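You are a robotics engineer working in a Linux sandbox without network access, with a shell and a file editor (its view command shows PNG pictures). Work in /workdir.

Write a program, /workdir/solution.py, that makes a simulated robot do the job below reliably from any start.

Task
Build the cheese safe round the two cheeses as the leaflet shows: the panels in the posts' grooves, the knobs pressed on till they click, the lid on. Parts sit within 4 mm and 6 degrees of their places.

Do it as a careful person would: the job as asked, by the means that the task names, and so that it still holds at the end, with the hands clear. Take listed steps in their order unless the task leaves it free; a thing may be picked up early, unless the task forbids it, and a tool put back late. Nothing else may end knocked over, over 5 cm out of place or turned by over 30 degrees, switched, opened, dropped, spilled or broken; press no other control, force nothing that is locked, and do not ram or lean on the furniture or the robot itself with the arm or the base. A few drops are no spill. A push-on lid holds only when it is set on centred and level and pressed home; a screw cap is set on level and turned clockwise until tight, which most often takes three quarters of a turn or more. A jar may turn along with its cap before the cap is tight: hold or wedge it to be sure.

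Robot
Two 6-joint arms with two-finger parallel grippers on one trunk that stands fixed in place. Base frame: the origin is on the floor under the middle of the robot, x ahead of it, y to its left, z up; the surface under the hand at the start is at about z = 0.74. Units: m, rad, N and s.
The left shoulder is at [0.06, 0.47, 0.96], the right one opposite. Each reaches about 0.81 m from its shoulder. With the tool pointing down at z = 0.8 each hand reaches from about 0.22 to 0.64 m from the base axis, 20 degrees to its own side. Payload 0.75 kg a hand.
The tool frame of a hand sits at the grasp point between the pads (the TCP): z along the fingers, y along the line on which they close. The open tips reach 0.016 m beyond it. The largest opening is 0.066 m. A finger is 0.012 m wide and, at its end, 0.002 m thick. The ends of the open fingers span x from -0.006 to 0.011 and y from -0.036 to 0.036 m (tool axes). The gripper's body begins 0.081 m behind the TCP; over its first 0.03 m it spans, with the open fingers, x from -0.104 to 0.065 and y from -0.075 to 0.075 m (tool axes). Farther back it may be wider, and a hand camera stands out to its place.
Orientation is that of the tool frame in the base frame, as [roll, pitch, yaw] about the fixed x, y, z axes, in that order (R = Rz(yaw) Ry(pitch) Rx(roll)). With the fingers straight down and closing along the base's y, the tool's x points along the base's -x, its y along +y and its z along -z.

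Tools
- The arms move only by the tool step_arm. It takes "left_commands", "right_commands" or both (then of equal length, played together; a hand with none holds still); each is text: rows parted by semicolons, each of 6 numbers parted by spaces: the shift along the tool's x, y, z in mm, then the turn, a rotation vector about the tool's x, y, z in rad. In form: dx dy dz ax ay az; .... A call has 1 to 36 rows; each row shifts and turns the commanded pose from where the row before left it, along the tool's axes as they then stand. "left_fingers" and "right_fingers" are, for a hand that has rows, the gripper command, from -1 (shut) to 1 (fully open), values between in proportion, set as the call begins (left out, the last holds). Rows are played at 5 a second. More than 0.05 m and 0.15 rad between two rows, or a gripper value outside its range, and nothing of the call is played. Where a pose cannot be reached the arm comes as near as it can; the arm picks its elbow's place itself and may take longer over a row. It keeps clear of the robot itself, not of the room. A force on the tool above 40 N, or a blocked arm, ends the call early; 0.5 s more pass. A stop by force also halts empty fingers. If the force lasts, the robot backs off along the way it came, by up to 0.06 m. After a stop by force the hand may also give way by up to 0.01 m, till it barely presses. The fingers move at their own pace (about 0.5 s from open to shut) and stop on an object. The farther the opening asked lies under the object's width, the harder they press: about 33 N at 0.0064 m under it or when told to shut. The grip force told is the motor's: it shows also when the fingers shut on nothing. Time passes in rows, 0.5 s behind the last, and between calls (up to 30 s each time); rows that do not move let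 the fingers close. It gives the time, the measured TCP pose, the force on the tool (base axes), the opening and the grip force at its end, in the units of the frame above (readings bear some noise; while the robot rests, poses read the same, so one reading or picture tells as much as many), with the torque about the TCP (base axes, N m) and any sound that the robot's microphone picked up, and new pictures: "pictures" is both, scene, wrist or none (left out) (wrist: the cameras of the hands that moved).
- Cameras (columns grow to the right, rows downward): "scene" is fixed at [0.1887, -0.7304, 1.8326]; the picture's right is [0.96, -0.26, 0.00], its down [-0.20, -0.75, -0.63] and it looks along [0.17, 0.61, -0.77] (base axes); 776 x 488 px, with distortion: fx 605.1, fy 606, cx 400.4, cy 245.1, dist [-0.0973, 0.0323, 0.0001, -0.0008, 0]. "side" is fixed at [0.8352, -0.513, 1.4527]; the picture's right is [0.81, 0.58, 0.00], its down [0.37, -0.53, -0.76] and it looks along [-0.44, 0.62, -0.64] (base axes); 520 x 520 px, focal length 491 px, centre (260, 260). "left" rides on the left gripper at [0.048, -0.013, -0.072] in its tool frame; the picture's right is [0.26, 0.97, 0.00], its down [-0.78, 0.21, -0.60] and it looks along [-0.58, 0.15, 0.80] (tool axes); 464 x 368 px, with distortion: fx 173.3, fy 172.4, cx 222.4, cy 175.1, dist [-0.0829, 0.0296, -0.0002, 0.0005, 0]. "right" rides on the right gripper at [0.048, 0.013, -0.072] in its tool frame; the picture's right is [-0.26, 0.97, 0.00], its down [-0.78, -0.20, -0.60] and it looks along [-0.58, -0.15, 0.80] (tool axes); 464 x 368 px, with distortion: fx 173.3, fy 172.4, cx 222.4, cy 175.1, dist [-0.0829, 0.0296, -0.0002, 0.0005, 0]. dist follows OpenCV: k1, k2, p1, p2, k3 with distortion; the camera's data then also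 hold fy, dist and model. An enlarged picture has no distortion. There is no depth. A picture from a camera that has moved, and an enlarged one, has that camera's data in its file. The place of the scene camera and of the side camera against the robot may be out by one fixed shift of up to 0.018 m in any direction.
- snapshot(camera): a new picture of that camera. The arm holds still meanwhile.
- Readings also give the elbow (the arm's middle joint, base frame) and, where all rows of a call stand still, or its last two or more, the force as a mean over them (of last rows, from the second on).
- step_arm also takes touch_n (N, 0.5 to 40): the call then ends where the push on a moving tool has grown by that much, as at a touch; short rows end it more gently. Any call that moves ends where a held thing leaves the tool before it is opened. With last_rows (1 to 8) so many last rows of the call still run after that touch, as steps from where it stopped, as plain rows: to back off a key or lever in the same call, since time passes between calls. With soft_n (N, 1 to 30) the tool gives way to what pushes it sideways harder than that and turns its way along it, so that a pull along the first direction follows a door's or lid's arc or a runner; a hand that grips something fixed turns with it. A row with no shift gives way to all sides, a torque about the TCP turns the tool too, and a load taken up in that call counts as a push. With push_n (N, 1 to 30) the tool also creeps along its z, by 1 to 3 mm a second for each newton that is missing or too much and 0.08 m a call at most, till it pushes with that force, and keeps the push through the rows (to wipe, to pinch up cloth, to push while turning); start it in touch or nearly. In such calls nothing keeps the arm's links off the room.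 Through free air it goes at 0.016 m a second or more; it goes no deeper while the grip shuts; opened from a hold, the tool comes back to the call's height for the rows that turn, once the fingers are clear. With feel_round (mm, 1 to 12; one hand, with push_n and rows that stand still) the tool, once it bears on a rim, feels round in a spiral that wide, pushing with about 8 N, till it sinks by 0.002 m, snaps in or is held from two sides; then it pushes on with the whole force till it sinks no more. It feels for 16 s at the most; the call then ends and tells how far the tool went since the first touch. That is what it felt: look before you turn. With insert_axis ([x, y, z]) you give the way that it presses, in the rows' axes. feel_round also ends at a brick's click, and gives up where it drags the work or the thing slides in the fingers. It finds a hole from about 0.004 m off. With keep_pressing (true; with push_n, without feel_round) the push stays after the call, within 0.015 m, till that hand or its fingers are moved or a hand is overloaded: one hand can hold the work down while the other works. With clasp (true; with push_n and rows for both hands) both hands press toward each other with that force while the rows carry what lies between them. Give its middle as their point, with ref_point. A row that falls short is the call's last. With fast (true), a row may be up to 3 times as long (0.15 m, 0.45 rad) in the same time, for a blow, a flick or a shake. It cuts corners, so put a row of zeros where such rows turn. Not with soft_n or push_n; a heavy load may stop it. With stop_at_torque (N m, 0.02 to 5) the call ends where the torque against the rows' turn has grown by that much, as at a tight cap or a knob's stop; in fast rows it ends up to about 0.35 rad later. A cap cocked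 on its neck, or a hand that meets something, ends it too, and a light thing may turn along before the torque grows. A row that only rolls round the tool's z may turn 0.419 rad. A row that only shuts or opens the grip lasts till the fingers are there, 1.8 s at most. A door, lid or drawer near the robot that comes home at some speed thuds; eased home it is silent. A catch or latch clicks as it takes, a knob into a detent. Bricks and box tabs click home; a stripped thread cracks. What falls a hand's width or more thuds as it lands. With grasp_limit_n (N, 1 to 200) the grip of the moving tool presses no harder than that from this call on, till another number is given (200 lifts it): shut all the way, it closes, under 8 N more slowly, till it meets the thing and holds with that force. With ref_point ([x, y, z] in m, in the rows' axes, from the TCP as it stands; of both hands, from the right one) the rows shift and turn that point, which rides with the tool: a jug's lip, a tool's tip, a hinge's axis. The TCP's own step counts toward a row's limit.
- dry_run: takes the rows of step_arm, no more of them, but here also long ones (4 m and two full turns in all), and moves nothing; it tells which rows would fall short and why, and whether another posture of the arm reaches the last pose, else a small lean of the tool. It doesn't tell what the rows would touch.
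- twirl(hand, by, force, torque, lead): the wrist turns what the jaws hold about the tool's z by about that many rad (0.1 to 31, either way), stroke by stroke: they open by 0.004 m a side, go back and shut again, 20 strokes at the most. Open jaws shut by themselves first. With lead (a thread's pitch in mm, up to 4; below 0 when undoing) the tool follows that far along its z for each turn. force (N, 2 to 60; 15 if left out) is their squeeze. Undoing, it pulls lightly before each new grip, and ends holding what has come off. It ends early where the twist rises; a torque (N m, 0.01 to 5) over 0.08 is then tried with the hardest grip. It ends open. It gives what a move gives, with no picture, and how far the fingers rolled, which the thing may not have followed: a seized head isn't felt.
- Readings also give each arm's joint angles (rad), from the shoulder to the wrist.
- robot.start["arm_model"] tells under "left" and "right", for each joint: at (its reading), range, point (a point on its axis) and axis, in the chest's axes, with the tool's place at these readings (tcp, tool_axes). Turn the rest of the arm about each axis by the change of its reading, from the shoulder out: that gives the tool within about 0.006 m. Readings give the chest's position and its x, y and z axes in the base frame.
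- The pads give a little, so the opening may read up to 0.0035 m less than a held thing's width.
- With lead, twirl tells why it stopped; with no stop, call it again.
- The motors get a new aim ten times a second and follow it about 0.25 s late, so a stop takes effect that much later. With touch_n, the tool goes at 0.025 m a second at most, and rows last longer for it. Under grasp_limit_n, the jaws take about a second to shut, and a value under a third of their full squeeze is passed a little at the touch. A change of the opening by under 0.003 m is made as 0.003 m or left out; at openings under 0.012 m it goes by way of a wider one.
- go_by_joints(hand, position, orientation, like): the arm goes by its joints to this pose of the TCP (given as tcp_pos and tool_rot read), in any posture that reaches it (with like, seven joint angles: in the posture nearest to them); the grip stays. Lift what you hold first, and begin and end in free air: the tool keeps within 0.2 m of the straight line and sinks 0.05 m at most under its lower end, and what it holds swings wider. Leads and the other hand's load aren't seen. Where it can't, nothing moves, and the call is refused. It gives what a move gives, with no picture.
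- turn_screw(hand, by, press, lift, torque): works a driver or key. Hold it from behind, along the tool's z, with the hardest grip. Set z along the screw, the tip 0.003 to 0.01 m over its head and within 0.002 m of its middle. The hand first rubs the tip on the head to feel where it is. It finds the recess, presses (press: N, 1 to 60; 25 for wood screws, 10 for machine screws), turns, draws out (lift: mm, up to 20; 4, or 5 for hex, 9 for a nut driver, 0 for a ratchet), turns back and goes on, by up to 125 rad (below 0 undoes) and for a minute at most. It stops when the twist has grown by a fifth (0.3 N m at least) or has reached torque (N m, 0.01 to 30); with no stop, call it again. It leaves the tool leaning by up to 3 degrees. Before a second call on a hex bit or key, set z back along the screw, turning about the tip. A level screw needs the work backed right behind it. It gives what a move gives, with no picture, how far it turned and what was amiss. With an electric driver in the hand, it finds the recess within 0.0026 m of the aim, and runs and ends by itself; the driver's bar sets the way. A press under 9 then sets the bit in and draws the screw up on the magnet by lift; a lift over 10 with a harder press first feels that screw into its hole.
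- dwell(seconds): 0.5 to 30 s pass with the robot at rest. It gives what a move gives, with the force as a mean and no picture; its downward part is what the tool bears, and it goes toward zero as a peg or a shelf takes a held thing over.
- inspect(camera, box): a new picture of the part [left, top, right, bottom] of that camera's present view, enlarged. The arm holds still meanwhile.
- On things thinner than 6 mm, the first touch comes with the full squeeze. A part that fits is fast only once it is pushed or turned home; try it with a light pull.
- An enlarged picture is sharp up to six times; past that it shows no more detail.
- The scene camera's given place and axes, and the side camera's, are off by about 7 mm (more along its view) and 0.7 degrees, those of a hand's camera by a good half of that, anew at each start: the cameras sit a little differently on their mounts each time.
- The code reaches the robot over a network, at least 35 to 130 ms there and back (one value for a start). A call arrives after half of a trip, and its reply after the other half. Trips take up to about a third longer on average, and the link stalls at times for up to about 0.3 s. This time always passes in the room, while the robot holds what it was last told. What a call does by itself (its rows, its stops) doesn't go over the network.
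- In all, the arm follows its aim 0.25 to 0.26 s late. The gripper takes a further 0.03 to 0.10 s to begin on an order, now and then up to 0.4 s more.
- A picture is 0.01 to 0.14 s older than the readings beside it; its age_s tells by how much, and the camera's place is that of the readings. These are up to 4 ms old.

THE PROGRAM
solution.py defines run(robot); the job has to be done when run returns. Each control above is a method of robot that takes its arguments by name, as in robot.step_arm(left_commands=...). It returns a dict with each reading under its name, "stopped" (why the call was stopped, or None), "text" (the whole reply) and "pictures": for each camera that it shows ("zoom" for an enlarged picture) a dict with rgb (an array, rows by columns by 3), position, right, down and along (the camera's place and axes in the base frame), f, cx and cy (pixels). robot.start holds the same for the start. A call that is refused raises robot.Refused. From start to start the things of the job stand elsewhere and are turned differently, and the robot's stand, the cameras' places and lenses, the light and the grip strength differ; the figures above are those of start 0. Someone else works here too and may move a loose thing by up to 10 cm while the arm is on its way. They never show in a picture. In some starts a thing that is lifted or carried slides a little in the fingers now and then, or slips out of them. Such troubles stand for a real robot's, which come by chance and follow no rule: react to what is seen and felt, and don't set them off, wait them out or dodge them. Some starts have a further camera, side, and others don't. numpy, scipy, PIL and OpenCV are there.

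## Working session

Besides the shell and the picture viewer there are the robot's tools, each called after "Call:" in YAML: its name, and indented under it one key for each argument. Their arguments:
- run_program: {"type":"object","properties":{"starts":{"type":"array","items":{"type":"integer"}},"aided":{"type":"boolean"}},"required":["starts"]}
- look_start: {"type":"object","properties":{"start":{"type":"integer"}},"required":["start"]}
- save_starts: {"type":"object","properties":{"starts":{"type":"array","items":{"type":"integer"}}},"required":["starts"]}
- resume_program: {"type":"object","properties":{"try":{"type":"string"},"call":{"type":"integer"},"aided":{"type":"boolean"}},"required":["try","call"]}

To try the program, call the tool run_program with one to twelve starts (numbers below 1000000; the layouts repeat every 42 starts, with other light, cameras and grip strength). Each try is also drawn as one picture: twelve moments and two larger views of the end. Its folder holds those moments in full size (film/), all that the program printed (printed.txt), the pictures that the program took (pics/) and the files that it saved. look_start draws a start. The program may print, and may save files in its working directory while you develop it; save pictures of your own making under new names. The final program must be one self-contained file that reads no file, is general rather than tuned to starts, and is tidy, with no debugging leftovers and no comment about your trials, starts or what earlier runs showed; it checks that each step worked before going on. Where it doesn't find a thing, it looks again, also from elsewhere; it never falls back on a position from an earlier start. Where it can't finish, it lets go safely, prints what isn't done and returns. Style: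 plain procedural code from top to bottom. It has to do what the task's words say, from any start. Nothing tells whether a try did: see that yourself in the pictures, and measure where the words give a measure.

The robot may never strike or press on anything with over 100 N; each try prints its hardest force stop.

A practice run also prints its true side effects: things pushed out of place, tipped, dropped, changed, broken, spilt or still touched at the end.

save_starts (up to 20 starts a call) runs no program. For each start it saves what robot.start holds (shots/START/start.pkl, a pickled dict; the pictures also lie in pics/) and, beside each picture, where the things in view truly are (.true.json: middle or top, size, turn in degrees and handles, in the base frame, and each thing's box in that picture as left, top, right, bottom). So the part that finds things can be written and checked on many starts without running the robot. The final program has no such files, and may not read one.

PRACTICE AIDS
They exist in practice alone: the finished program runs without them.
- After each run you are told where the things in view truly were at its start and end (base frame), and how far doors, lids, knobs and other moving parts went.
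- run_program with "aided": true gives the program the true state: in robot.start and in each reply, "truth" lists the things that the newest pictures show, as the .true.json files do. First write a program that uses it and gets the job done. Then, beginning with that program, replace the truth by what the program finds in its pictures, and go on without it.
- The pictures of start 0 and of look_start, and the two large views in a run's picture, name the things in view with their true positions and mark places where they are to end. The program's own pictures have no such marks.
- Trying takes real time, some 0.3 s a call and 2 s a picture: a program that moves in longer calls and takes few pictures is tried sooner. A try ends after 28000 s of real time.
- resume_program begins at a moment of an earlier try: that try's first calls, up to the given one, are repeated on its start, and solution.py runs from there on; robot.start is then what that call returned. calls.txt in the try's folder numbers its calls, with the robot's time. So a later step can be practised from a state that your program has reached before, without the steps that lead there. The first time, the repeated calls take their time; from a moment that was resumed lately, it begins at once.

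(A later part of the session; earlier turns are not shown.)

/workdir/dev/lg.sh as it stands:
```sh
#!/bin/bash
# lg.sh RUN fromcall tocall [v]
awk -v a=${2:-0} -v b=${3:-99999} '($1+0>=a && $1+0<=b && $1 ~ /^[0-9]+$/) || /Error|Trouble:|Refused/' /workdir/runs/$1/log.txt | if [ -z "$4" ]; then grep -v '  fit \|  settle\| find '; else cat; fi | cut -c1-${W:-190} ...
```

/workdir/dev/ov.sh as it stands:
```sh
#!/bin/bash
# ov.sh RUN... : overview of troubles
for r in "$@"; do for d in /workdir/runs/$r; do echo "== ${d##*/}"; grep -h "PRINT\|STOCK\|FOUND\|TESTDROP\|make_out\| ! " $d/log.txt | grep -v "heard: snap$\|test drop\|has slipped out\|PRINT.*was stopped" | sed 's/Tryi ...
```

Call:
run_program:
  starts: [245,246,247,249,252,253,254,255,256,257]

```text
start 245: the program ran to its end; ended at 2015 s after 1692 calls; force stops 0; side effects: none; picture: runs/035_start245/film.png
truly, at the start (base frame, m): cheese safe base middle [0.477, 0.026, 0.754], turned -88.0 degrees; grooved corner post middle [0.345, 0.369, 0.823], turned -90.0 degrees; grooved corner post middle [0.345, 0.313, 0.823], turned 180.0 degrees; grooved corner post middle [0.345, 0.257, 0.823], turned 180.0 degrees; grooved corner post middle [0.345, 0.201, 0.823], turned 0.0 degrees; gauze panel middle [0.315, -0.211, 0.802], turned -97.0 degrees; gauze panel middle [0.357, -0.216, 0.802], turned -97.0 degrees; gauze panel middle [0.398, -0.222, 0.802], turned -97.0 degrees; gauze panel middle [0.44, -0.227, 0.802], turned -97.0 degrees; small clay saucer middle [0.365, 0.52, 0.75], turned 78.0 degrees; small hard cheese middle [0.377, -0.436, 0.762], turned -177.0 degrees; small clay saucer middle [0.549, 0.481, 0.75], turned -160.0 degrees; small hard cheese middle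 [0.517, -0.338, 0.762], turned 155.0 degrees; top frame middle [0.53, 0.29, 0.746], turned -90.0 degrees; green safe lid middle [0.636, -0.189, 0.758], turned -83.0 degrees; red corner knob middle [0.316, 0.097, 0.751], turned -73.0 degrees
truly, at the end (base frame, m): cheese safe base middle [0.49, 0.285, 0.754], turned -88.0 degrees; grooved corner post middle [0.577, 0.202, 0.829], turned 92.0 degrees; grooved corner post middle [0.572, 0.372, 0.829], turned -179.0 degrees; grooved corner post middle [0.402, 0.367, 0.829], turned -88.0 degrees; grooved corner post middle [0.407, 0.197, 0.829], turned 2.0 degrees; gauze panel middle [0.574, 0.287, 0.825], turned 92.0 degrees; gauze panel middle [0.405, 0.283, 0.825], turned -88.0 degrees; gauze panel middle [0.492, 0.2, 0.825], turned 2.0 degrees; gauze panel middle [0.487, 0.37, 0.825], turned 2.0 degrees; small clay saucer middle [0.457, 0.314, 0.76], turned 8.0 degrees; small hard cheese middle [0.458, 0.315, 0.777], turned -84.0 degrees; small clay saucer middle [0.522, 0.254, 0.76], turned 92.0 degrees; small hard cheese middle [0.524, 0.255, 0.777], turned -132.0 degrees; top frame middle [0.49, 0.285, 0.89], turned -88.0 degrees; green safe lid middle [0.49, 0.286, 0.907], turned -88.0 degrees; red corner knob middle [0.572, 0.372, 0.907], turned -30.0 degrees
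The cheese safe is built.

start 246: the program ran to its end; ended at 1854 s after 1548 calls; force stops 0; side effects: none; picture: runs/035_start246/film.png
truly, at the start (base frame, m): cheese safe base middle [0.5, 0.161, 0.754], turned -96.0 degrees; grooved corner post middle [0.316, 0.491, 0.823], turned -84.0 degrees; grooved corner post middle [0.322, 0.435, 0.823], turned -174.0 degrees; grooved corner post middle [0.328, 0.38, 0.823], turned -174.0 degrees; grooved corner post middle [0.334, 0.324, 0.823], turned 6.0 degrees; gauze panel middle [0.324, -0.076, 0.802], turned -94.0 degrees; gauze panel middle [0.365, -0.079, 0.802], turned -94.0 degrees; gauze panel middle [0.407, -0.082, 0.802], turned -94.0 degrees; gauze panel middle [0.449, -0.085, 0.802], turned -94.0 degrees; small clay saucer middle [0.332, 0.601, 0.75], turned 88.0 degrees; small hard cheese middle [0.343, -0.272, 0.762], turned -65.0 degrees; small clay saucer middle [0.45, 0.616, 0.75], turned 142.0 degrees; small hard cheese middle [0.481, -0.288, 0.762], turned -165.0 degrees; top frame middle [0.532, 0.394, 0.746], turned -90.0 degrees; green safe lid middle [0.587, -0.097, 0.758], turned -78.0 degrees; red corner knob middle [0.347, 0.16, 0.751], turned -117.0 degrees
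truly, at the end (base frame, m): cheese safe base middle [0.479, 0.35, 0.754], turned -84.0 degrees; grooved corner post middle [0.554, 0.443, 0.829], turned -174.0 degrees; grooved corner post middle [0.572, 0.274, 0.829], turned 97.0 degrees; grooved corner post middle [0.386, 0.426, 0.829], turned -84.0 degrees; grooved corner post middle [0.403, 0.257, 0.829], turned 6.0 degrees; gauze panel middle [0.47, 0.434, 0.825], turned 6.0 degrees; gauze panel middle [0.488, 0.265, 0.825], turned 6.0 degrees; gauze panel middle [0.394, 0.341, 0.825], turned 96.0 degrees; gauze panel middle [0.563, 0.359, 0.825], turned -84.0 degrees; small clay saucer middle [0.445, 0.377, 0.76], turned 7.0 degrees; small hard cheese middle [0.445, 0.378, 0.777], turned 12.0 degrees; small clay saucer middle [0.511, 0.322, 0.76], turned 94.0 degrees; small hard cheese middle [0.511, 0.323, 0.777], turned -147.0 degrees; top frame middle [0.479, 0.35, 0.89], turned -84.0 degrees; green safe lid middle [0.478, 0.35, 0.907], turned -84.0 degrees; red corner knob middle [0.554, 0.443, 0.907], turned -28.0 degrees
The cheese safe is built.

start 247: the program ran to its end; ended at 1821 s after 1498 calls; force stops 0; side effects: none; picture: runs/035_start247/film.png
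truly, at the start (base frame, m): cheese safe base middle [0.489, 0.154, 0.754], turned -85.0 degrees; grooved corner post middle [0.358, 0.491, 0.823], turned -91.0 degrees; grooved corner post middle [0.356, 0.435, 0.823], turned 179.0 degrees; grooved corner post middle [0.354, 0.379, 0.823], turned 179.0 degrees; grooved corner post middle [0.353, 0.323, 0.823], turned -1.0 degrees; gauze panel middle [0.323, -0.085, 0.802], turned -92.0 degrees; gauze panel middle [0.365, -0.086, 0.802], turned -92.0 degrees; gauze panel middle [0.407, -0.088, 0.802], turned -92.0 degrees; gauze panel middle [0.449, -0.089, 0.802], turned -92.0 degrees; small clay saucer middle [0.346, 0.594, 0.75], turned -133.0 degrees; small hard cheese middle [0.533, -0.243, 0.762], turned -13.0 degrees; small clay saucer middle [0.561, 0.609, 0.75], turned 164.0 degrees; small hard cheese middle [0.414, -0.282, 0.762], turned 43.0 degrees; top frame middle [0.53, 0.404, 0.746], turned -89.0 degrees; green safe lid middle [0.594, -0.071, 0.758], turned -91.0 degrees; red corner knob middle [0.297, 0.068, 0.751], turned -114.0 degrees
truly, at the end (base frame, m): cheese safe base middle [0.501, 0.321, 0.754], turned -92.0 degrees; grooved corner post middle [0.588, 0.403, 0.829], turned 178.0 degrees; grooved corner post middle [0.583, 0.234, 0.829], turned 88.0 degrees; grooved corner post middle [0.418, 0.408, 0.829], turned -92.0 degrees; grooved corner post middle [0.413, 0.238, 0.829], turned -2.0 degrees; gauze panel middle [0.503, 0.405, 0.825], turned -2.0 degrees; gauze panel middle [0.497, 0.236, 0.825], turned -1.0 degrees; gauze panel middle [0.415, 0.323, 0.825], turned 89.0 degrees; gauze panel middle [0.585, 0.319, 0.825], turned -92.0 degrees; small hard cheese middle [0.471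, 0.351, 0.777], turned -4.0 degrees; small clay saucer middle [0.532, 0.288, 0.76], turned 127.0 degrees; small hard cheese middle [0.533, 0.288, 0.777], turned 112.0 degrees; top frame middle [0.501, 0.32, 0.89], turned -92.0 degrees; green safe lid middle [0.501, 0.319, 0.907], turned -92.0 degrees; red corner knob middle [0.413, 0.238, 0.907], turned -77.0 degrees; red corner knob middle [0.588, 0.403, 0.907], turned -7.0 degrees
The cheese safe is built.

start 249: the program ran to its end; ended at 1663 s after 1423 calls; force stops 0; side effects: none; picture: runs/035_start249/film.png
truly, at the start (base frame, m): cheese safe base middle [0.477, 0.168, 0.754], turned -94.0 degrees; grooved corner post middle [0.359, 0.497, 0.823], turned -90.0 degrees; grooved corner post middle [0.359, 0.441, 0.823], turned -180.0 degrees; grooved corner post middle [0.36, 0.385, 0.823], turned -180.0 degrees; grooved corner post middle [0.361, 0.33, 0.823], turned 0.0 degrees; gauze panel middle [0.33, -0.058, 0.802], turned -92.0 degrees; gauze panel middle [0.372, -0.059, 0.802], turned -92.0 degrees; gauze panel middle [0.414, -0.061, 0.802], turned -92.0 degrees; gauze panel middle [0.456, -0.062, 0.802], turned -92.0 degrees; small clay saucer middle [0.429, 0.61, 0.75], turned 174.0 degrees; small hard cheese middle [0.451, -0.295, 0.762], turned 167.0 degrees; small clay saucer middle [0.667, 0.581, 0.75], turned 133.0 degrees; small hard cheese middle [0.608, -0.237, 0.762], turned 40.0 degrees; top frame middle [0.53, 0.39, 0.746], turned -90.0 degrees; green safe lid middle [0.618, -0.034, 0.758], turned -90.0 degrees; red corner knob middle [0.295, 0.358, 0.751], turned -59.0 degrees
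truly, at the end (base frame, m): cheese safe base middle [0.502, 0.349, 0.754], turned -90.0 degrees; grooved corner post middle [0.587, 0.435, 0.829], turned 180.0 degrees; grooved corner post middle [0.587, 0.265, 0.829], turned 91.0 degrees; grooved corner post middle [0.417, 0.434, 0.829], turned -90.0 degrees; grooved corner post middle [0.417, 0.264, 0.829], turned 0.0 degrees; gauze panel middle [0.502, 0.434, 0.825], turned 0.0 degrees; gauze panel middle [0.501, 0.264, 0.825], turned 0.0 degrees; gauze panel middle [0.418, 0.349, 0.825], turned -90.0 degrees; gauze panel middle [0.587, 0.35, 0.825], turned -90.0 degrees; small clay saucer middle [0.532, 0.318, 0.76], turned 119.0 degrees; small hard cheese middle [0.533, 0.318, 0.777], turned 157.0 degrees; small clay saucer middle [0.472, 0.38, 0.76], turned -176.0 degrees; small hard cheese middle [0.471, 0.38, 0.777], turned 108.0 degrees; top frame middle [0.503, 0.349, 0.89], turned -90.0 degrees; green safe lid middle [0.502, 0.348, 0.907], turned -90.0 degrees; red corner knob middle [0.587, 0.265, 0.907], turned -148.0 degrees
The cheese safe is built.

start 252: the program ran to its end; ended at 1828 s after 1543 calls; force stops 0; side effects: none; picture: runs/035_start252/film.png
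truly, at the start (base frame, m): cheese safe base middle [0.492, 0.131, 0.754], turned -85.0 degrees; grooved corner post middle [0.38, 0.468, 0.823], turned -93.0 degrees; grooved corner post middle [0.378, 0.413, 0.823], turned 177.0 degrees; grooved corner post middle [0.375, 0.357, 0.823], turned 177.0 degrees; grooved corner post middle [0.373, 0.301, 0.823], turned -3.0 degrees; gauze panel middle [0.32, -0.134, 0.802], turned -80.0 degrees; gauze panel middle [0.362, -0.127, 0.802], turned -80.0 degrees; gauze panel middle [0.403, -0.12, 0.802], turned -80.0 degrees; gauze panel middle [0.444, -0.113, 0.802], turned -80.0 degrees; small clay saucer middle [0.419, 0.563, 0.75], turned -66.0 degrees; small hard cheese middle [0.398, -0.279, 0.762], turned -89.0 degrees; small clay saucer middle [0.544, 0.625, 0.75], turned -128.0 degrees; small hard cheese middle [0.533, -0.235, 0.762], turned 165.0 degrees; top frame middle [0.546, 0.386, 0.746], turned 82.0 degrees; green safe lid middle [0.595, -0.102, 0.758], turned -89.0 degrees; red corner knob middle [0.302, 0.061, 0.751], turned -39.0 degrees
truly, at the end (base frame, m): cheese safe base middle [0.525, 0.318, 0.754], turned -86.0 degrees; grooved corner post middle [0.605, 0.409, 0.829], turned -176.0 degrees; grooved corner post middle [0.615, 0.239, 0.829], turned 94.0 degrees; grooved corner post middle [0.435, 0.398, 0.829], turned -87.0 degrees; grooved corner post middle [0.446, 0.228, 0.829], turned 4.0 degrees; gauze panel middle [0.52, 0.403, 0.825], turned 4.0 degrees; gauze panel middle [0.53, 0.234, 0.825], turned 4.0 degrees; gauze panel middle [0.61, 0.324, 0.825], turned -87.0 degrees; gauze panel middle [0.44, 0.313, 0.825], turned -86.0 degrees; small clay saucer middle [0.492, 0.347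, 0.76], turned -170.0 degrees; small hard cheese middle [0.559, 0.29, 0.777], turned -96.0 degrees; small clay saucer middle [0.558, 0.289, 0.76], turned -157.0 degrees; small hard cheese middle [0.492, 0.349, 0.777], turned 115.0 degrees; top frame middle [0.526, 0.318, 0.89], turned 94.0 degrees; green safe lid middle [0.526, 0.317, 0.907], turned -87.0 degrees; red corner knob middle [0.446, 0.228, 0.907], turned -56.0 degrees
The cheese safe is built.

start 253: the program ran to its end; ended at 1840 s after 1435 calls; force stops 0; side effects: none; picture: runs/035_start253/film.png
truly, at the start (base frame, m): cheese safe base middle [0.553, 0.205, 0.754], turned -84.0 degrees; grooved corner post middle [0.329, 0.484, 0.823], turned -90.0 degrees; grooved corner post middle [0.328, 0.428, 0.823], turned 180.0 degrees; grooved corner post middle [0.328, 0.372, 0.823], turned 180.0 degrees; grooved corner post middle [0.327, 0.317, 0.823], turned 0.0 degrees; gauze panel middle [0.308, -0.023, 0.802], turned -89.0 degrees; gauze panel middle [0.35, -0.022, 0.802], turned -89.0 degrees; gauze panel middle [0.392, -0.021, 0.802], turned -89.0 degrees; gauze panel middle [0.434, -0.021, 0.802], turned -89.0 degrees; small clay saucer middle [0.34, 0.611, 0.75], turned 96.0 degrees; small hard cheese middle [0.319, -0.237, 0.762], turned -37.0 degrees; small clay saucer middle [0.496, 0.698, 0.75], turned -162.0 degrees; small hard cheese middle [0.444, -0.197, 0.762], turned -172.0 degrees; top frame middle [0.551, 0.45, 0.746], turned -98.0 degrees; green safe lid middle [0.59, -0.057, 0.758], turned 88.0 degrees; red corner knob middle [0.403, 0.31, 0.751], turned -136.0 degrees
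truly, at the end (base frame, m): cheese safe base middle [0.475, 0.352, 0.754], turned -89.0 degrees; grooved corner post middle [0.559, 0.438, 0.829], turned -179.0 degrees; grooved corner post middle [0.561, 0.268, 0.829], turned 91.0 degrees; grooved corner post middle [0.389, 0.436, 0.829], turned -89.0 degrees; grooved corner post middle [0.391, 0.266, 0.829], turned 0.0 degrees; gauze panel middle [0.473, 0.437, 0.825], turned 1.0 degrees; gauze panel middle [0.476, 0.267, 0.825], turned 1.0 degrees; gauze panel middle [0.559, 0.354, 0.825], turned -89.0 degrees; gauze panel middle [0.39, 0.351, 0.825], turned -89.0 degrees; small clay saucer middle [0.443, 0.382, 0.76], turned 27.0 degrees; small hard cheese middle [0.507, 0.323, 0.777], turned -85.0 degrees; small clay saucer middle [0.505, 0.322, 0.76], turned 111.0 degrees; small hard cheese middle [0.444, 0.383, 0.777], turned 178.0 degrees; top frame middle [0.476, 0.352, 0.89], turned -89.0 degrees; green safe lid middle [0.476, 0.352, 0.907], turned 91.0 degrees; red corner knob middle [0.561, 0.268, 0.907], turned 176.0 degrees
The cheese safe is built.

start 254: the program ran to its end; ended at 1682 s after 1264 calls; force stops 0; side effects: none; picture: runs/035_start254/film.png
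truly, at the start (base frame, m): cheese safe base middle [0.494, 0.146, 0.754], turned -80.0 degrees; grooved corner post middle [0.332, 0.519, 0.823], turned -84.0 degrees; grooved corner post middle [0.338, 0.463, 0.823], turned -174.0 degrees; grooved corner post middle [0.344, 0.407, 0.823], turned -174.0 degrees; grooved corner post middle [0.35, 0.352, 0.823], turned 6.0 degrees; gauze panel middle [0.332, -0.078, 0.802], turned -90.0 degrees; gauze panel middle [0.374, -0.078, 0.802], turned -90.0 degrees; gauze panel middle [0.416, -0.078, 0.802], turned -90.0 degrees; gauze panel middle [0.458, -0.078, 0.802], turned -90.0 degrees; small clay saucer middle [0.377, 0.639, 0.75], turned -161.0 degrees; small hard cheese middle [0.425, -0.257, 0.762], turned -100.0 degrees; small clay saucer middle [0.502, 0.639, 0.75], turned -176.0 degrees; small hard cheese middle [0.501, -0.3, 0.762], turned -16.0 degrees; top frame middle [0.562, 0.388, 0.746], turned 4.0 degrees; green safe lid middle [0.586, -0.077, 0.758], turned -7.0 degrees; red corner knob middle [0.338, 0.164, 0.751], turned -149.0 degrees
truly, at the end (base frame, m): cheese safe base middle [0.498, 0.352, 0.754], turned -81.0 degrees; grooved corner post middle [0.569, 0.449, 0.829], turned -171.0 degrees; grooved corner post middle [0.595, 0.281, 0.829], turned 99.0 degrees; grooved corner post middle [0.402, 0.424, 0.829], turned -81.0 degrees; grooved corner post middle [0.427, 0.255, 0.829], turned 9.0 degrees; gauze panel middle [0.485, 0.437, 0.825], turned 9.0 degrees; gauze panel middle [0.511, 0.268, 0.825], turned 9.0 degrees; gauze panel middle [0.581, 0.366, 0.825], turned -81.0 degrees; gauze panel middle [0.415, 0.34, 0.825], turned -81.0 degrees; small clay saucer middle [0.463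, 0.378, 0.76], turned 97.0 degrees; small hard cheese middle [0.462, 0.38, 0.777], turned -102.0 degrees; small clay saucer middle [0.532, 0.327, 0.76], turned 146.0 degrees; small hard cheese middle [0.534, 0.327, 0.777], turned 5.0 degrees; top frame middle [0.498, 0.352, 0.89], turned 9.0 degrees; green safe lid middle [0.497, 0.352, 0.907], turned 9.0 degrees; red corner knob middle [0.427, 0.256, 0.907], turned -138.0 degrees
The cheese safe is built.

start 255: the program ran to its end; ended at 2068 s after 1628 calls; force stops 0; side effects: none; picture: runs/035_start255/film.png
truly, at the start (base frame, m): cheese safe base middle [0.499, 0.095, 0.754], turned -9.0 degrees; grooved corner post middle [0.345, 0.419, 0.823], turned -90.0 degrees; grooved corner post middle [0.345, 0.363, 0.823], turned 180.0 degrees; grooved corner post middle [0.345, 0.307, 0.823], turned 180.0 degrees; grooved corner post middle [0.345, 0.251, 0.823], turned 0.0 degrees; gauze panel middle [0.352, -0.129, 0.802], turned -97.0 degrees; gauze panel middle [0.393, -0.134, 0.802], turned -97.0 degrees; gauze panel middle [0.435, -0.14, 0.802], turned -97.0 degrees; gauze panel middle [0.477, -0.145, 0.802], turned -97.0 degrees; small clay saucer middle [0.347, 0.542, 0.75], turned 150.0 degrees; small hard cheese middle [0.376, -0.412, 0.762], turned 113.0 degrees; small clay saucer middle [0.515, 0.543, 0.75], turned -165.0 degrees; small hard cheese middle [0.478, -0.287, 0.762], turned -99.0 degrees; top frame middle [0.541, 0.362, 0.746], turned -88.0 degrees; green safe lid middle [0.623, -0.242, 0.758], turned -111.0 degrees; red corner knob middle [0.282, 0.272, 0.751], turned 15.0 degrees
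truly, at the end (base frame, m): cheese safe base middle [0.485, 0.342, 0.754], turned 0.0 degrees; grooved corner post middle [0.571, 0.427, 0.829], turned 180.0 degrees; grooved corner post middle [0.569, 0.257, 0.829], turned 90.0 degrees; grooved corner post middle [0.401, 0.428, 0.829], turned -91.0 degrees; grooved corner post middle [0.399, 0.258, 0.829], turned 0.0 degrees; gauze panel middle [0.484, 0.257, 0.825], turned 0.0 degrees; gauze panel middle [0.57, 0.343, 0.825], turned -91.0 degrees; gauze panel middle [0.399, 0.343, 0.825], turned -91.0 degrees; gauze panel middle [0.486, 0.427, 0.825], turned 0.0 degrees; small clay saucer middle [0.516, 0.374, 0.76], turned -10.0 degrees; small hard cheese middle [0.453, 0.313, 0.777], turned -100.0 degrees; top frame middle [0.485, 0.343, 0.89], turned -90.0 degrees; green safe lid middle [0.484, 0.344, 0.907], turned -91.0 degrees; red corner knob middle [0.569, 0.257, 0.907], turned -83.0 degrees; red corner knob middle [0.401, 0.428, 0.907], turned 146.0 degrees; red corner knob middle [0.399, 0.258, 0.907], turned 130.0 degrees
The cheese safe is built.

start 256: the program ran to its end; ended at 1656 s after 1401 calls; force stops 0; side effects: none; picture: runs/035_start256/film.png
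truly, at the start (base frame, m): cheese safe base middle [0.485, 0.172, 0.754], turned -91.0 degrees; grooved corner post middle [0.347, 0.518, 0.823], turned -80.0 degrees; grooved corner post middle [0.356, 0.463, 0.823], turned -170.0 degrees; grooved corner post middle [0.366, 0.408, 0.823], turned -170.0 degrees; grooved corner post middle [0.375, 0.353, 0.823], turned 10.0 degrees; gauze panel middle [0.32, -0.122, 0.802], turned -88.0 degrees; gauze panel middle [0.362, -0.121, 0.802], turned -88.0 degrees; gauze panel middle [0.404, -0.119, 0.802], turned -88.0 degrees; gauze panel middle [0.446, -0.117, 0.802], turned -88.0 degrees; small clay saucer middle [0.351, 0.67, 0.75], turned 25.0 degrees; small hard cheese middle [0.439, 0.026, 0.762], turned -4.0 degrees; small clay saucer middle [0.529, 0.57, 0.75], turned 94.0 degrees; small hard cheese middle [0.42, -0.378, 0.762], turned 129.0 degrees; top frame middle [0.556, 0.403, 0.746], turned -88.0 degrees; green safe lid middle [0.633, -0.197, 0.758], turned -1.0 degrees; red corner knob middle [0.33, 0.273, 0.751], turned -97.0 degrees
truly, at the end (base frame, m): cheese safe base middle [0.502, 0.447, 0.754], turned -81.0 degrees; grooved corner post middle [0.6, 0.376, 0.829], turned 99.0 degrees; grooved corner post middle [0.572, 0.544, 0.829], turned -171.0 degrees; grooved corner post middle [0.405, 0.517, 0.829], turned -81.0 degrees; grooved corner post middle [0.432, 0.349, 0.829], turned 9.0 degrees; gauze panel middle [0.488, 0.53, 0.825], turned 9.0 degrees; gauze panel middle [0.516, 0.362, 0.825], turned 9.0 degrees; gauze panel middle [0.586, 0.46, 0.825], turned -81.0 degrees; gauze panel middle [0.419, 0.434, 0.825], turned -81.0 degrees; small clay saucer middle [0.467, 0.471, 0.76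], turned -12.0 degrees; small hard cheese middle [0.537, 0.421, 0.777], turned 75.0 degrees; small clay saucer middle [0.536, 0.421, 0.76], turned 52.0 degrees; small hard cheese middle [0.467, 0.473, 0.777], turned 150.0 degrees; top frame middle [0.502, 0.446, 0.89], turned -81.0 degrees; green safe lid middle [0.502, 0.447, 0.907], turned 9.0 degrees; red corner knob middle [0.572, 0.544, 0.907], turned -47.0 degrees
The cheese safe is built.

start 257: the program ran to its end; ended at 2082 s after 1671 calls; force stops 0; side effects: none; picture: runs/035_start257/film.png
truly, at the start (base frame, m): cheese safe base middle [0.44, 0.05, 0.754], turned -90.0 degrees; grooved corner post middle [0.335, 0.382, 0.823], turned -96.0 degrees; grooved corner post middle [0.329, 0.326, 0.823], turned 174.0 degrees; grooved corner post middle [0.323, 0.271, 0.823], turned 174.0 degrees; grooved corner post middle [0.317, 0.215, 0.823], turned -6.0 degrees; gauze panel middle [0.278, -0.166, 0.802], turned -90.0 degrees; gauze panel middle [0.32, -0.165, 0.802], turned -90.0 degrees; gauze panel middle [0.362, -0.165, 0.802], turned -90.0 degrees; gauze panel middle [0.404, -0.165, 0.802], turned -90.0 degrees; small clay saucer middle [0.293, 0.484, 0.75], turned -83.0 degrees; small hard cheese middle [0.343, -0.451, 0.762], turned -128.0 degrees; small clay saucer middle [0.455, 0.507, 0.75], turned 29.0 degrees; small hard cheese middle [0.314, -0.328, 0.762], turned 105.0 degrees; top frame middle [0.537, 0.325, 0.746], turned -87.0 degrees; green safe lid middle [0.578, -0.289, 0.758], turned 169.0 degrees; red corner knob middle [0.627, 0.109, 0.751], turned 167.0 degrees
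truly, at the end (base frame, m): cheese safe base middle [0.476, 0.242, 0.754], turned -90.0 degrees; grooved corner post middle [0.562, 0.327, 0.829], turned 180.0 degrees; grooved corner post middle [0.561, 0.157, 0.829], turned 89.0 degrees; grooved corner post middle [0.392, 0.328, 0.829], turned -90.0 degrees; grooved corner post middle [0.391, 0.158, 0.829], turned 0.0 degrees; gauze panel middle [0.475, 0.157, 0.825], turned 0.0 degrees; gauze panel middle [0.562, 0.242, 0.825], turned -90.0 degrees; gauze panel middle [0.391, 0.242, 0.825], turned -90.0 degrees; gauze panel middle [0.477, 0.328, 0.825], turned 0.0 degrees; small clay saucer middle [0.446, 0.274, 0.76], turned 142.0 degrees; small hard cheese middle [0.447, 0.274, 0.777], turned -80.0 degrees; small clay saucer middle [0.506, 0.211, 0.76], turned 18.0 degrees; small hard cheese middle [0.508, 0.212, 0.777], turned -87.0 degrees; top frame middle [0.476, 0.242, 0.89], turned -90.0 degrees; green safe lid middle [0.476, 0.243, 0.907], turned 179.0 degrees; red corner knob middle [0.392, 0.328, 0.907], turned 110.0 degrees
The cheese safe is built.
```

```bash
cd /workdir; W=130 N=9 bash dev/ov.sh '035_*' | grep -v "make_out\|is built"; cd dev;  timeout 550 python t77.py '035_*' 2>&1 | cut -c1-140; grep -c . o69.txt; grep FAIL o69.txt
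```

```text
== 035_start245
 444 597 PRINT the saucer does not sit right.
1594 1896 STOCK moved [('lid', array([ 622.2, -117.6, 737.5]))]
1594 1896 PRINT the lid has moved.
== 035_start246
== 035_start247
 388 550 PRINT the saucer does not sit right.
== 035_start249
== 035_start252
 602 801 PRINT the cheese does not sit right.
== 035_start253
== 035_start254
== 035_start255
 190 320 ! step_arm stopped in row 6 (left hand): the held thing left the tool
 219 369 FOUND saucer [342.3 543.3 750.6] lean 0 askew False on None TRUE None
== 035_start256
== 035_start257
 223 356 PRINT the saucer does not go into its place.
 430 600 STOCK moved [('knob', array([549.7, 435.8, 741.1]))]
 430 600 PRINT the knob has moved.
 623 843 PRINT the cheese does not go into its place.
245 601 saucer (-0.4 -0.4 -5.0) held ( 0.7 -0.5  1.8) lean  2 spring (-0.3  0.2  0.2) seen ( 1.2 -0.7  2.2) mid ( 1.1 -0.2  2.2) m0.81
245 689 saucer (-1.3 -0.3 -5.0) held (-1.0  0.3  1.8) lean  2 spring (-0.5 -0.4 -1.7) seen (-0.6 -0.9  1.8) mid (-0.8 -0.1  1.8) m0.80
246 547 saucer (-2.5 -0.1 -5.0) held (-1.6 -0.3  1.9) lean  3 spring (-0.4  0.2  0.1) seen (-1.4  0.7  2.0) mid (-2.3  0.7  2.0) m0.86
246 638 saucer ( 0.3 -1.4 -5.0) held ( 0.3 -0.5  1.1) lean  3 spring ( 0.8  0.1  0.0) seen ( 0.8  0.5  1.7) mid ( 0.0  0.1  1.7) m0.85
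247 542 saucer (-1.9 -0.1 -5.0) held (-0.6 -0.8  1.6) lean  7 spring ( 0.3 -0.2  0.1) seen (-0.2 -1.3  0.1) mid (-0.5 -0.6  0.1) m0.82
247 627 saucer (-0.2 -0.0 -5.0) held (-0.4 -0.7  2.5) lean  3 spring ( 0.1 -0.1  0.6) seen ( 0.1 -0.7  2.8) mid ( 0.4 -0.4  2.8) m0.81
249 469 saucer (-0.1  0.0 -5.0) held (-0.5  0.3  1.7) lean  2 spring ( 0.2 -0.3 -1.0) seen (-0.7 -0.9  1.4) mid (-0.8 -0.6  1.4) m0.80
249 559 saucer (-2.2  0.5 -5.0) held (-0.6 -0.2  1.0) lean  2 spring (-0.4  0.5 -1.8) seen (-1.5 -0.5  2.1) mid (-1.1 -0.4  2.0) m0.82
252 515 saucer (-0.3 -0.1 -5.0) held ( 0.0  0.2  0.8) lean  2 spring (-0.3  0.0  0.0) seen (-0.7 -0.1  1.8) mid (-0.5  0.4  1.8) m0.82
252 602 saucer (-0.9  0.7 -5.0) held (-1.2  0.2  1.5) lean  1 spring ( 0.0  0.0  0.0) seen (-1.5 -2.6  1.5) mid (-1.5 -1.5  1.5) m0.81
252 654 saucer (-0.9  0.7 -5.0) held (-1.4  0.9  1.9) lean  6 spring ( 0.3 -0.0 -0.2) seen (-0.7 -0.1  1.6) mid (-1.0  0.8  1.6) m0.82
253 462 saucer (-1.1 -0.1 -5.0) held (-0.4 -0.5  1.1) lean  1 spring ( 0.1  0.2 -0.0) seen (-0.9 -0.4  1.3) mid (-0.7  0.0  1.3) m0.84
253 549 saucer (-2.3  0.7 -5.0) held (-0.3  0.6  1.1) lean  2 spring ( 0.5 -0.5  0.1) seen (-1.1  0.8  2.2) mid (-0.9  1.2  2.2) m0.85
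254 427 saucer (-2.4  0.4 -5.0) held (-0.8  0.9  1.0) lean  2 spring (-0.7  0.3 -0.8) seen (-1.3 -0.0  1.7) mid (-1.0  0.2  1.7) m0.87
254 504 saucer (-0.9  0.5 -5.0) held (-0.6  0.4  1.1) lean  4 spring ( 0.5  0.6 -0.7) seen (-0.8  0.3  2.1) mid (-1.2  0.9  2.1) m0.87
255 556 saucer ( 0.5  0.2 -5.0) held ( 0.6 -0.4  2.9) lean  2 spring ( 0.7 -0.2  1.4) seen (-0.4  0.7  2.2) mid (-0.7  1.3  2.2) m0.83
255 649 saucer (-0.1  0.6 -5.0) held (-0.1  0.4  1.5) lean  1 spring (-0.3  0.0  0.1) seen (-0.7  0.7  2.0) mid (-1.0  0.9  2.0) m0.81
256 432 saucer (-2.5 -0.1 -5.0) held (-1.5 -0.1  1.4) lean  4 spring ( 0.0  0.6  0.1) seen (-2.0 -0.6  1.5) mid (-1.7 -0.2  1.5) m0.78
256 521 saucer (-1.0 -1.0 -5.0) held (-0.0 -0.1  1.0) lean  4 spring (-0.1 -0.2 -1.1) seen (-0.1  0.0  2.0) mid (-0.4  0.0  2.0) m0.84
257 655 saucer ( 0.1  0.6 -5.0) held ( 0.3  0.2  2.5) lean  5 spring (-1.1  0.6 -3.4) seen ( 0.6 -0.7  3.0) mid ( 0.1 -0.1  3.0) m0.77
257 743 saucer (-1.9 -0.5 -5.0) held (-1.6  0.6  2.5) lean  6 spring (-1.5  0.5 -3.6) seen (-0.7 -1.3  3.0) mid (-0.9 -0.0  2.9) m0.81
44
```

View /workdir/runs/035_start256/film.png

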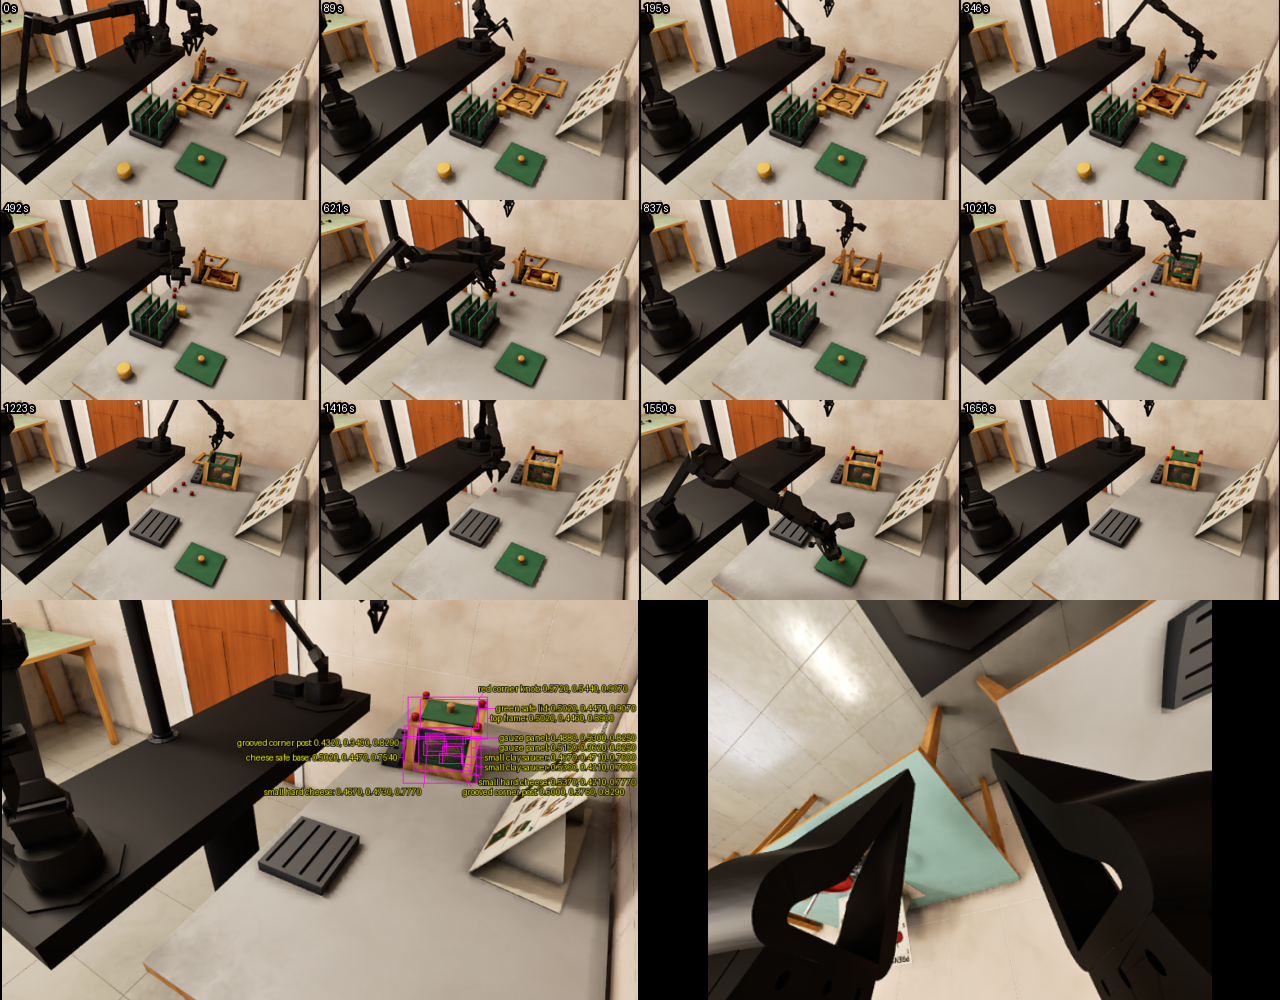

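```bash
cd /workdir/dev; grep -n "SEATS" -A7 src/20_shapes.py | head -30; cat t76.py; python t76.py 035_start245 saucer 140 500; python t76.py 035_start247 saucer 140 440;  python t76.py 035_start257 saucer 140 340; cd ..; W=150 bash dev/lg.sh 035_start257 140 260 | grep "lower\|seated";  W=150 bash dev/lg.sh 035_start257 540 660 | grep "lower\|seated"
```

```text
# free fits of seated things of a kind whenever the base was located
from ld import *
run,kind=sys.argv[1:3]; a,b=map(int,sys.argv[3:5])
D=load(run); ck(run); TH={e['pic']['id']:e['things'] for e in D if e['tag']=='pic' and e['pic']}; seen=set()
ST=[(x*MM,y*MM,2*MM,-y/50,x/50,0) for x,y in((4,0),(-4,0),(0,4),(0,-4))]
for e in D:
    if e['tag']=='fit' and e['gauge'] in HANDS and e['items'][0][0]=='base' and tuple(e['widths'])==FINE and e['call'] not in seen and a<=e['call']<=b:
        seen.add(e['call']); P=[full(p,e['dir']) for p in e['pics']]; THINGS[:]=TH[e['pics'][-1]['id']]; G=group_of(THINGS[0])
        move_things(G,e['res']['motion']@e['items'][0][1]@inv(G[0]['pose'])); s='%d %d'%(e['call'],len(P))
        for t in G:
            if t['kind']==kind:
                f=fit_freely(t,P,e['gauge'],t['pose'],[3*MM]*3+[0.05]*3,ST); seat=min((G[0]['pose']@T for T in SEATS[kind]),key=lambda T:norm((T-t['pose'])[:3,3]))
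                s+=' | %s lean %3.0f m%.2f n%3d'%(np.round((inv(seat)@f['pose'])[:3,3]*1000,1),1000*lean_of(inv(seat)@f['pose']),f['match'],f['count'])
        print(s,np.round((inv(seat)@f['pose'])[:2,2]*1000) if '|' in s else '')
151 4 
162 4 
176 4 | [1.4 1.7 1.5] lean   8 m0.83 n1143 [0. 8.]
205 4 | [0.8 0.2 0.5] lean  18 m0.77 n386 [-6. 17.]
213 4 | [0.2 1.2 1.9] lean  19 m0.81 n363 [-6. 18.]
227 4 | [1.9 1.2 1. ] lean  21 m0.81 n444 | [0.1 0.6 2.2] lean   8 m0.84 n902 [-3.  7.]
350 2 | [1.4 1.2 0.5] lean  18 m0.81 n230 | [-0.5  0.4  0.6] lean   9 m0.87 n406 [3. 8.]
358 1 | [2.7 2.3 1.6] lean   9 m0.83 n 68 | [-0.8  1.2  1.5] lean  11 m0.84 n198 [ 9. -6.]
371 3 | [1.1 1.3 0.6] lean  19 m0.81 n357 | [-0.1  0.6  1.2] lean  11 m0.84 n467 [-8.  7.]
379 2 | [2.8 2.1 1.8] lean  18 m0.80 n232 | [-0.4  0.4  0.4] lean  11 m0.86 n410 [ 6. 10.]
382 1 | [2.4 2.2 1.2] lean   7 m0.81 n 58 | [-0.8  0.8  0.9] lean  21 m0.83 n196 [21. -3.]
397 3 | [0.9 1.8 0.6] lean   9 m0.81 n448 | [-0.   0.5  0.9] lean   6 m0.85 n370 [-3.  6.]
444 4 | [0.8 2.8 2.7] lean   4 m0.84 n1153 | [-0.5  1.2  2.1] lean  22 m0.84 n536 [ -9. -20.]
455 4 | [0.8 2.4 1.6] lean   9 m0.82 n778 | [-0.3  1.3  2.2] lean   4 m0.84 n1112 [-3.  3.]
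463 2 | [0.9 2.8 2.3] lean   8 m0.89 n607 | [-0.8  1.7  1.7] lean  45 m0.90 n238 [ 11. -43.]
467 1 | [1.3 3.  2.6] lean  11 m0.88 n352 | [-0.4  1.7  1.5] lean  32 m0.93 n 83 [-15. -28.]
484 4 | [-0.5  1.4  2. ] lean  14 m0.85 n451 [-11. -10.]
495 4 | [-0.7  1.7  2. ] lean  11 m0.85 n455 [-10.  -6.]
154 4 
161 4 
170 4 | [ 1.4 -0.3  3.2] lean  17 m0.82 n1003 [-11.  13.]
196 4 | [ 0.2 -0.4  0.7] lean  16 m0.85 n241 [-14.   7.]
204 4 | [ 0.3 -0.1  0.7] lean  13 m0.82 n256 [-9.  9.]
214 4 | [1.6 0.5 2.6] lean  16 m0.82 n364 | [-0.5  0.5 -0.3] lean  17 m0.72 n1043 [-12.  12.]
257 2 | [2.3 0.1 1.2] lean  14 m0.82 n173 | [-0.5  0.9  0.1] lean  18 m0.83 n377 [16. -8.]
260 1 | [ 0.1 -0.8  0.4] lean   2 m0.74 n 40 | [-0.8  1.3  1.2] lean  29 m0.83 n182 [ 24. -16.]
273 3 | [ 0.7  0.4 -0.1] lean   9 m0.82 n325 | [-0.1  0.8  1.1] lean   4 m0.83 n552 [-2. -3.]
388 4 | [1.1 1.9 3.4] lean   9 m0.80 n995 | [-0.8  1.6  2.9] lean  26 m0.83 n802 [-14. -23.]
399 4 | [1.3 1.8 2.3] lean   7 m0.80 n568 | [-0.4  1.6  2.2] lean  13 m0.81 n935 [-8. 10.]
407 2 | [1.  1.6 2.8] lean  10 m0.83 n612 | [-1.1  2.1  2.6] lean  42 m0.88 n225 [  8. -42.]
411 1 | [2.  1.8 3.5] lean  24 m0.85 n349 | [-0.6  2.1  1.1] lean  31 m0.93 n 75 [-15. -27.]
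429 4 | [-0.7  1.1  2. ] lean  22 m0.84 n776 [-17. -14.]
435 4 | [-0.6  1.8  0.3] lean  19 m0.78 n776 [-18.  -7.]
150 4 
157 4 
171 4 
186 4 
199 4 
213 4 
234 4 
240 4 
251 4 | [-0.7  1.9  2.3] lean  14 m0.81 n678 [ 8. 11.]
279 4 | [0.6 1.  1.1] lean  18 m0.82 n365 [18. -2.]
288 4 | [0.2 1.  1. ] lean  21 m0.77 n394 [21. -5.]
299 4 | [0.3 1.1 1. ] lean  21 m0.78 n400 [ 18. -11.]
310 4 | [-1.   0.7  0.4] lean  20 m0.75 n572 | [0.5 0.9 0.8] lean  47 m0.73 n1129 [-40. -25.]
 164 304 lower 4.7 [-0.5 -3. -4. 8.2 -4.4 5.7] F [-5.5 4.6 4.4]
 177 315 lower 4.1 [-0.6 -1.6 -3.9 4.4 -2.2 0.5] F [-10. 10.7 5.7]
 192 328 lower 4.0 [-0.5 -2.1 -3.6 5. -3.4 2.5] F [ 5.2 -1.4 8.1]
 206 340 lower 4.8 [ 0.3 -1.5 -4.6 0.3 1. 1.5] F [-5.9 7.3 11.2]
 220 352 lower 5.6 [-0.6 -3.4 -5.1 5.1 0.1 1.2] F [-12.8 11.9 6.8]
 243 370 lower 0.0 [ 0.9 -0.2 -0.7 -1.1 4.6 0.3] F [ 2.2 -3.2 4.1]
 251 375 seated saucer [-1.8 -0.7 -0. -0. -0. 0. ]
 544 756 lower 0.0 [ 0.4 -0.7 -1.2 -2.7 2.5 2.7] F [0.3 1.4 4.3]
 564 789 lower 0.0 [-0.3 -0. -0.3 -0.1 -3.5 1.6] F [ 3.1 -4. 3.5]
 647 863 lower 0.0 [-0.2 0. -2.5 -2.7 -2.9 -1. ] F [-3.3 2.7 9.2]
 655 868 seated cheese [-0.4 -1.1 0. -0. -0. 0. ]
```

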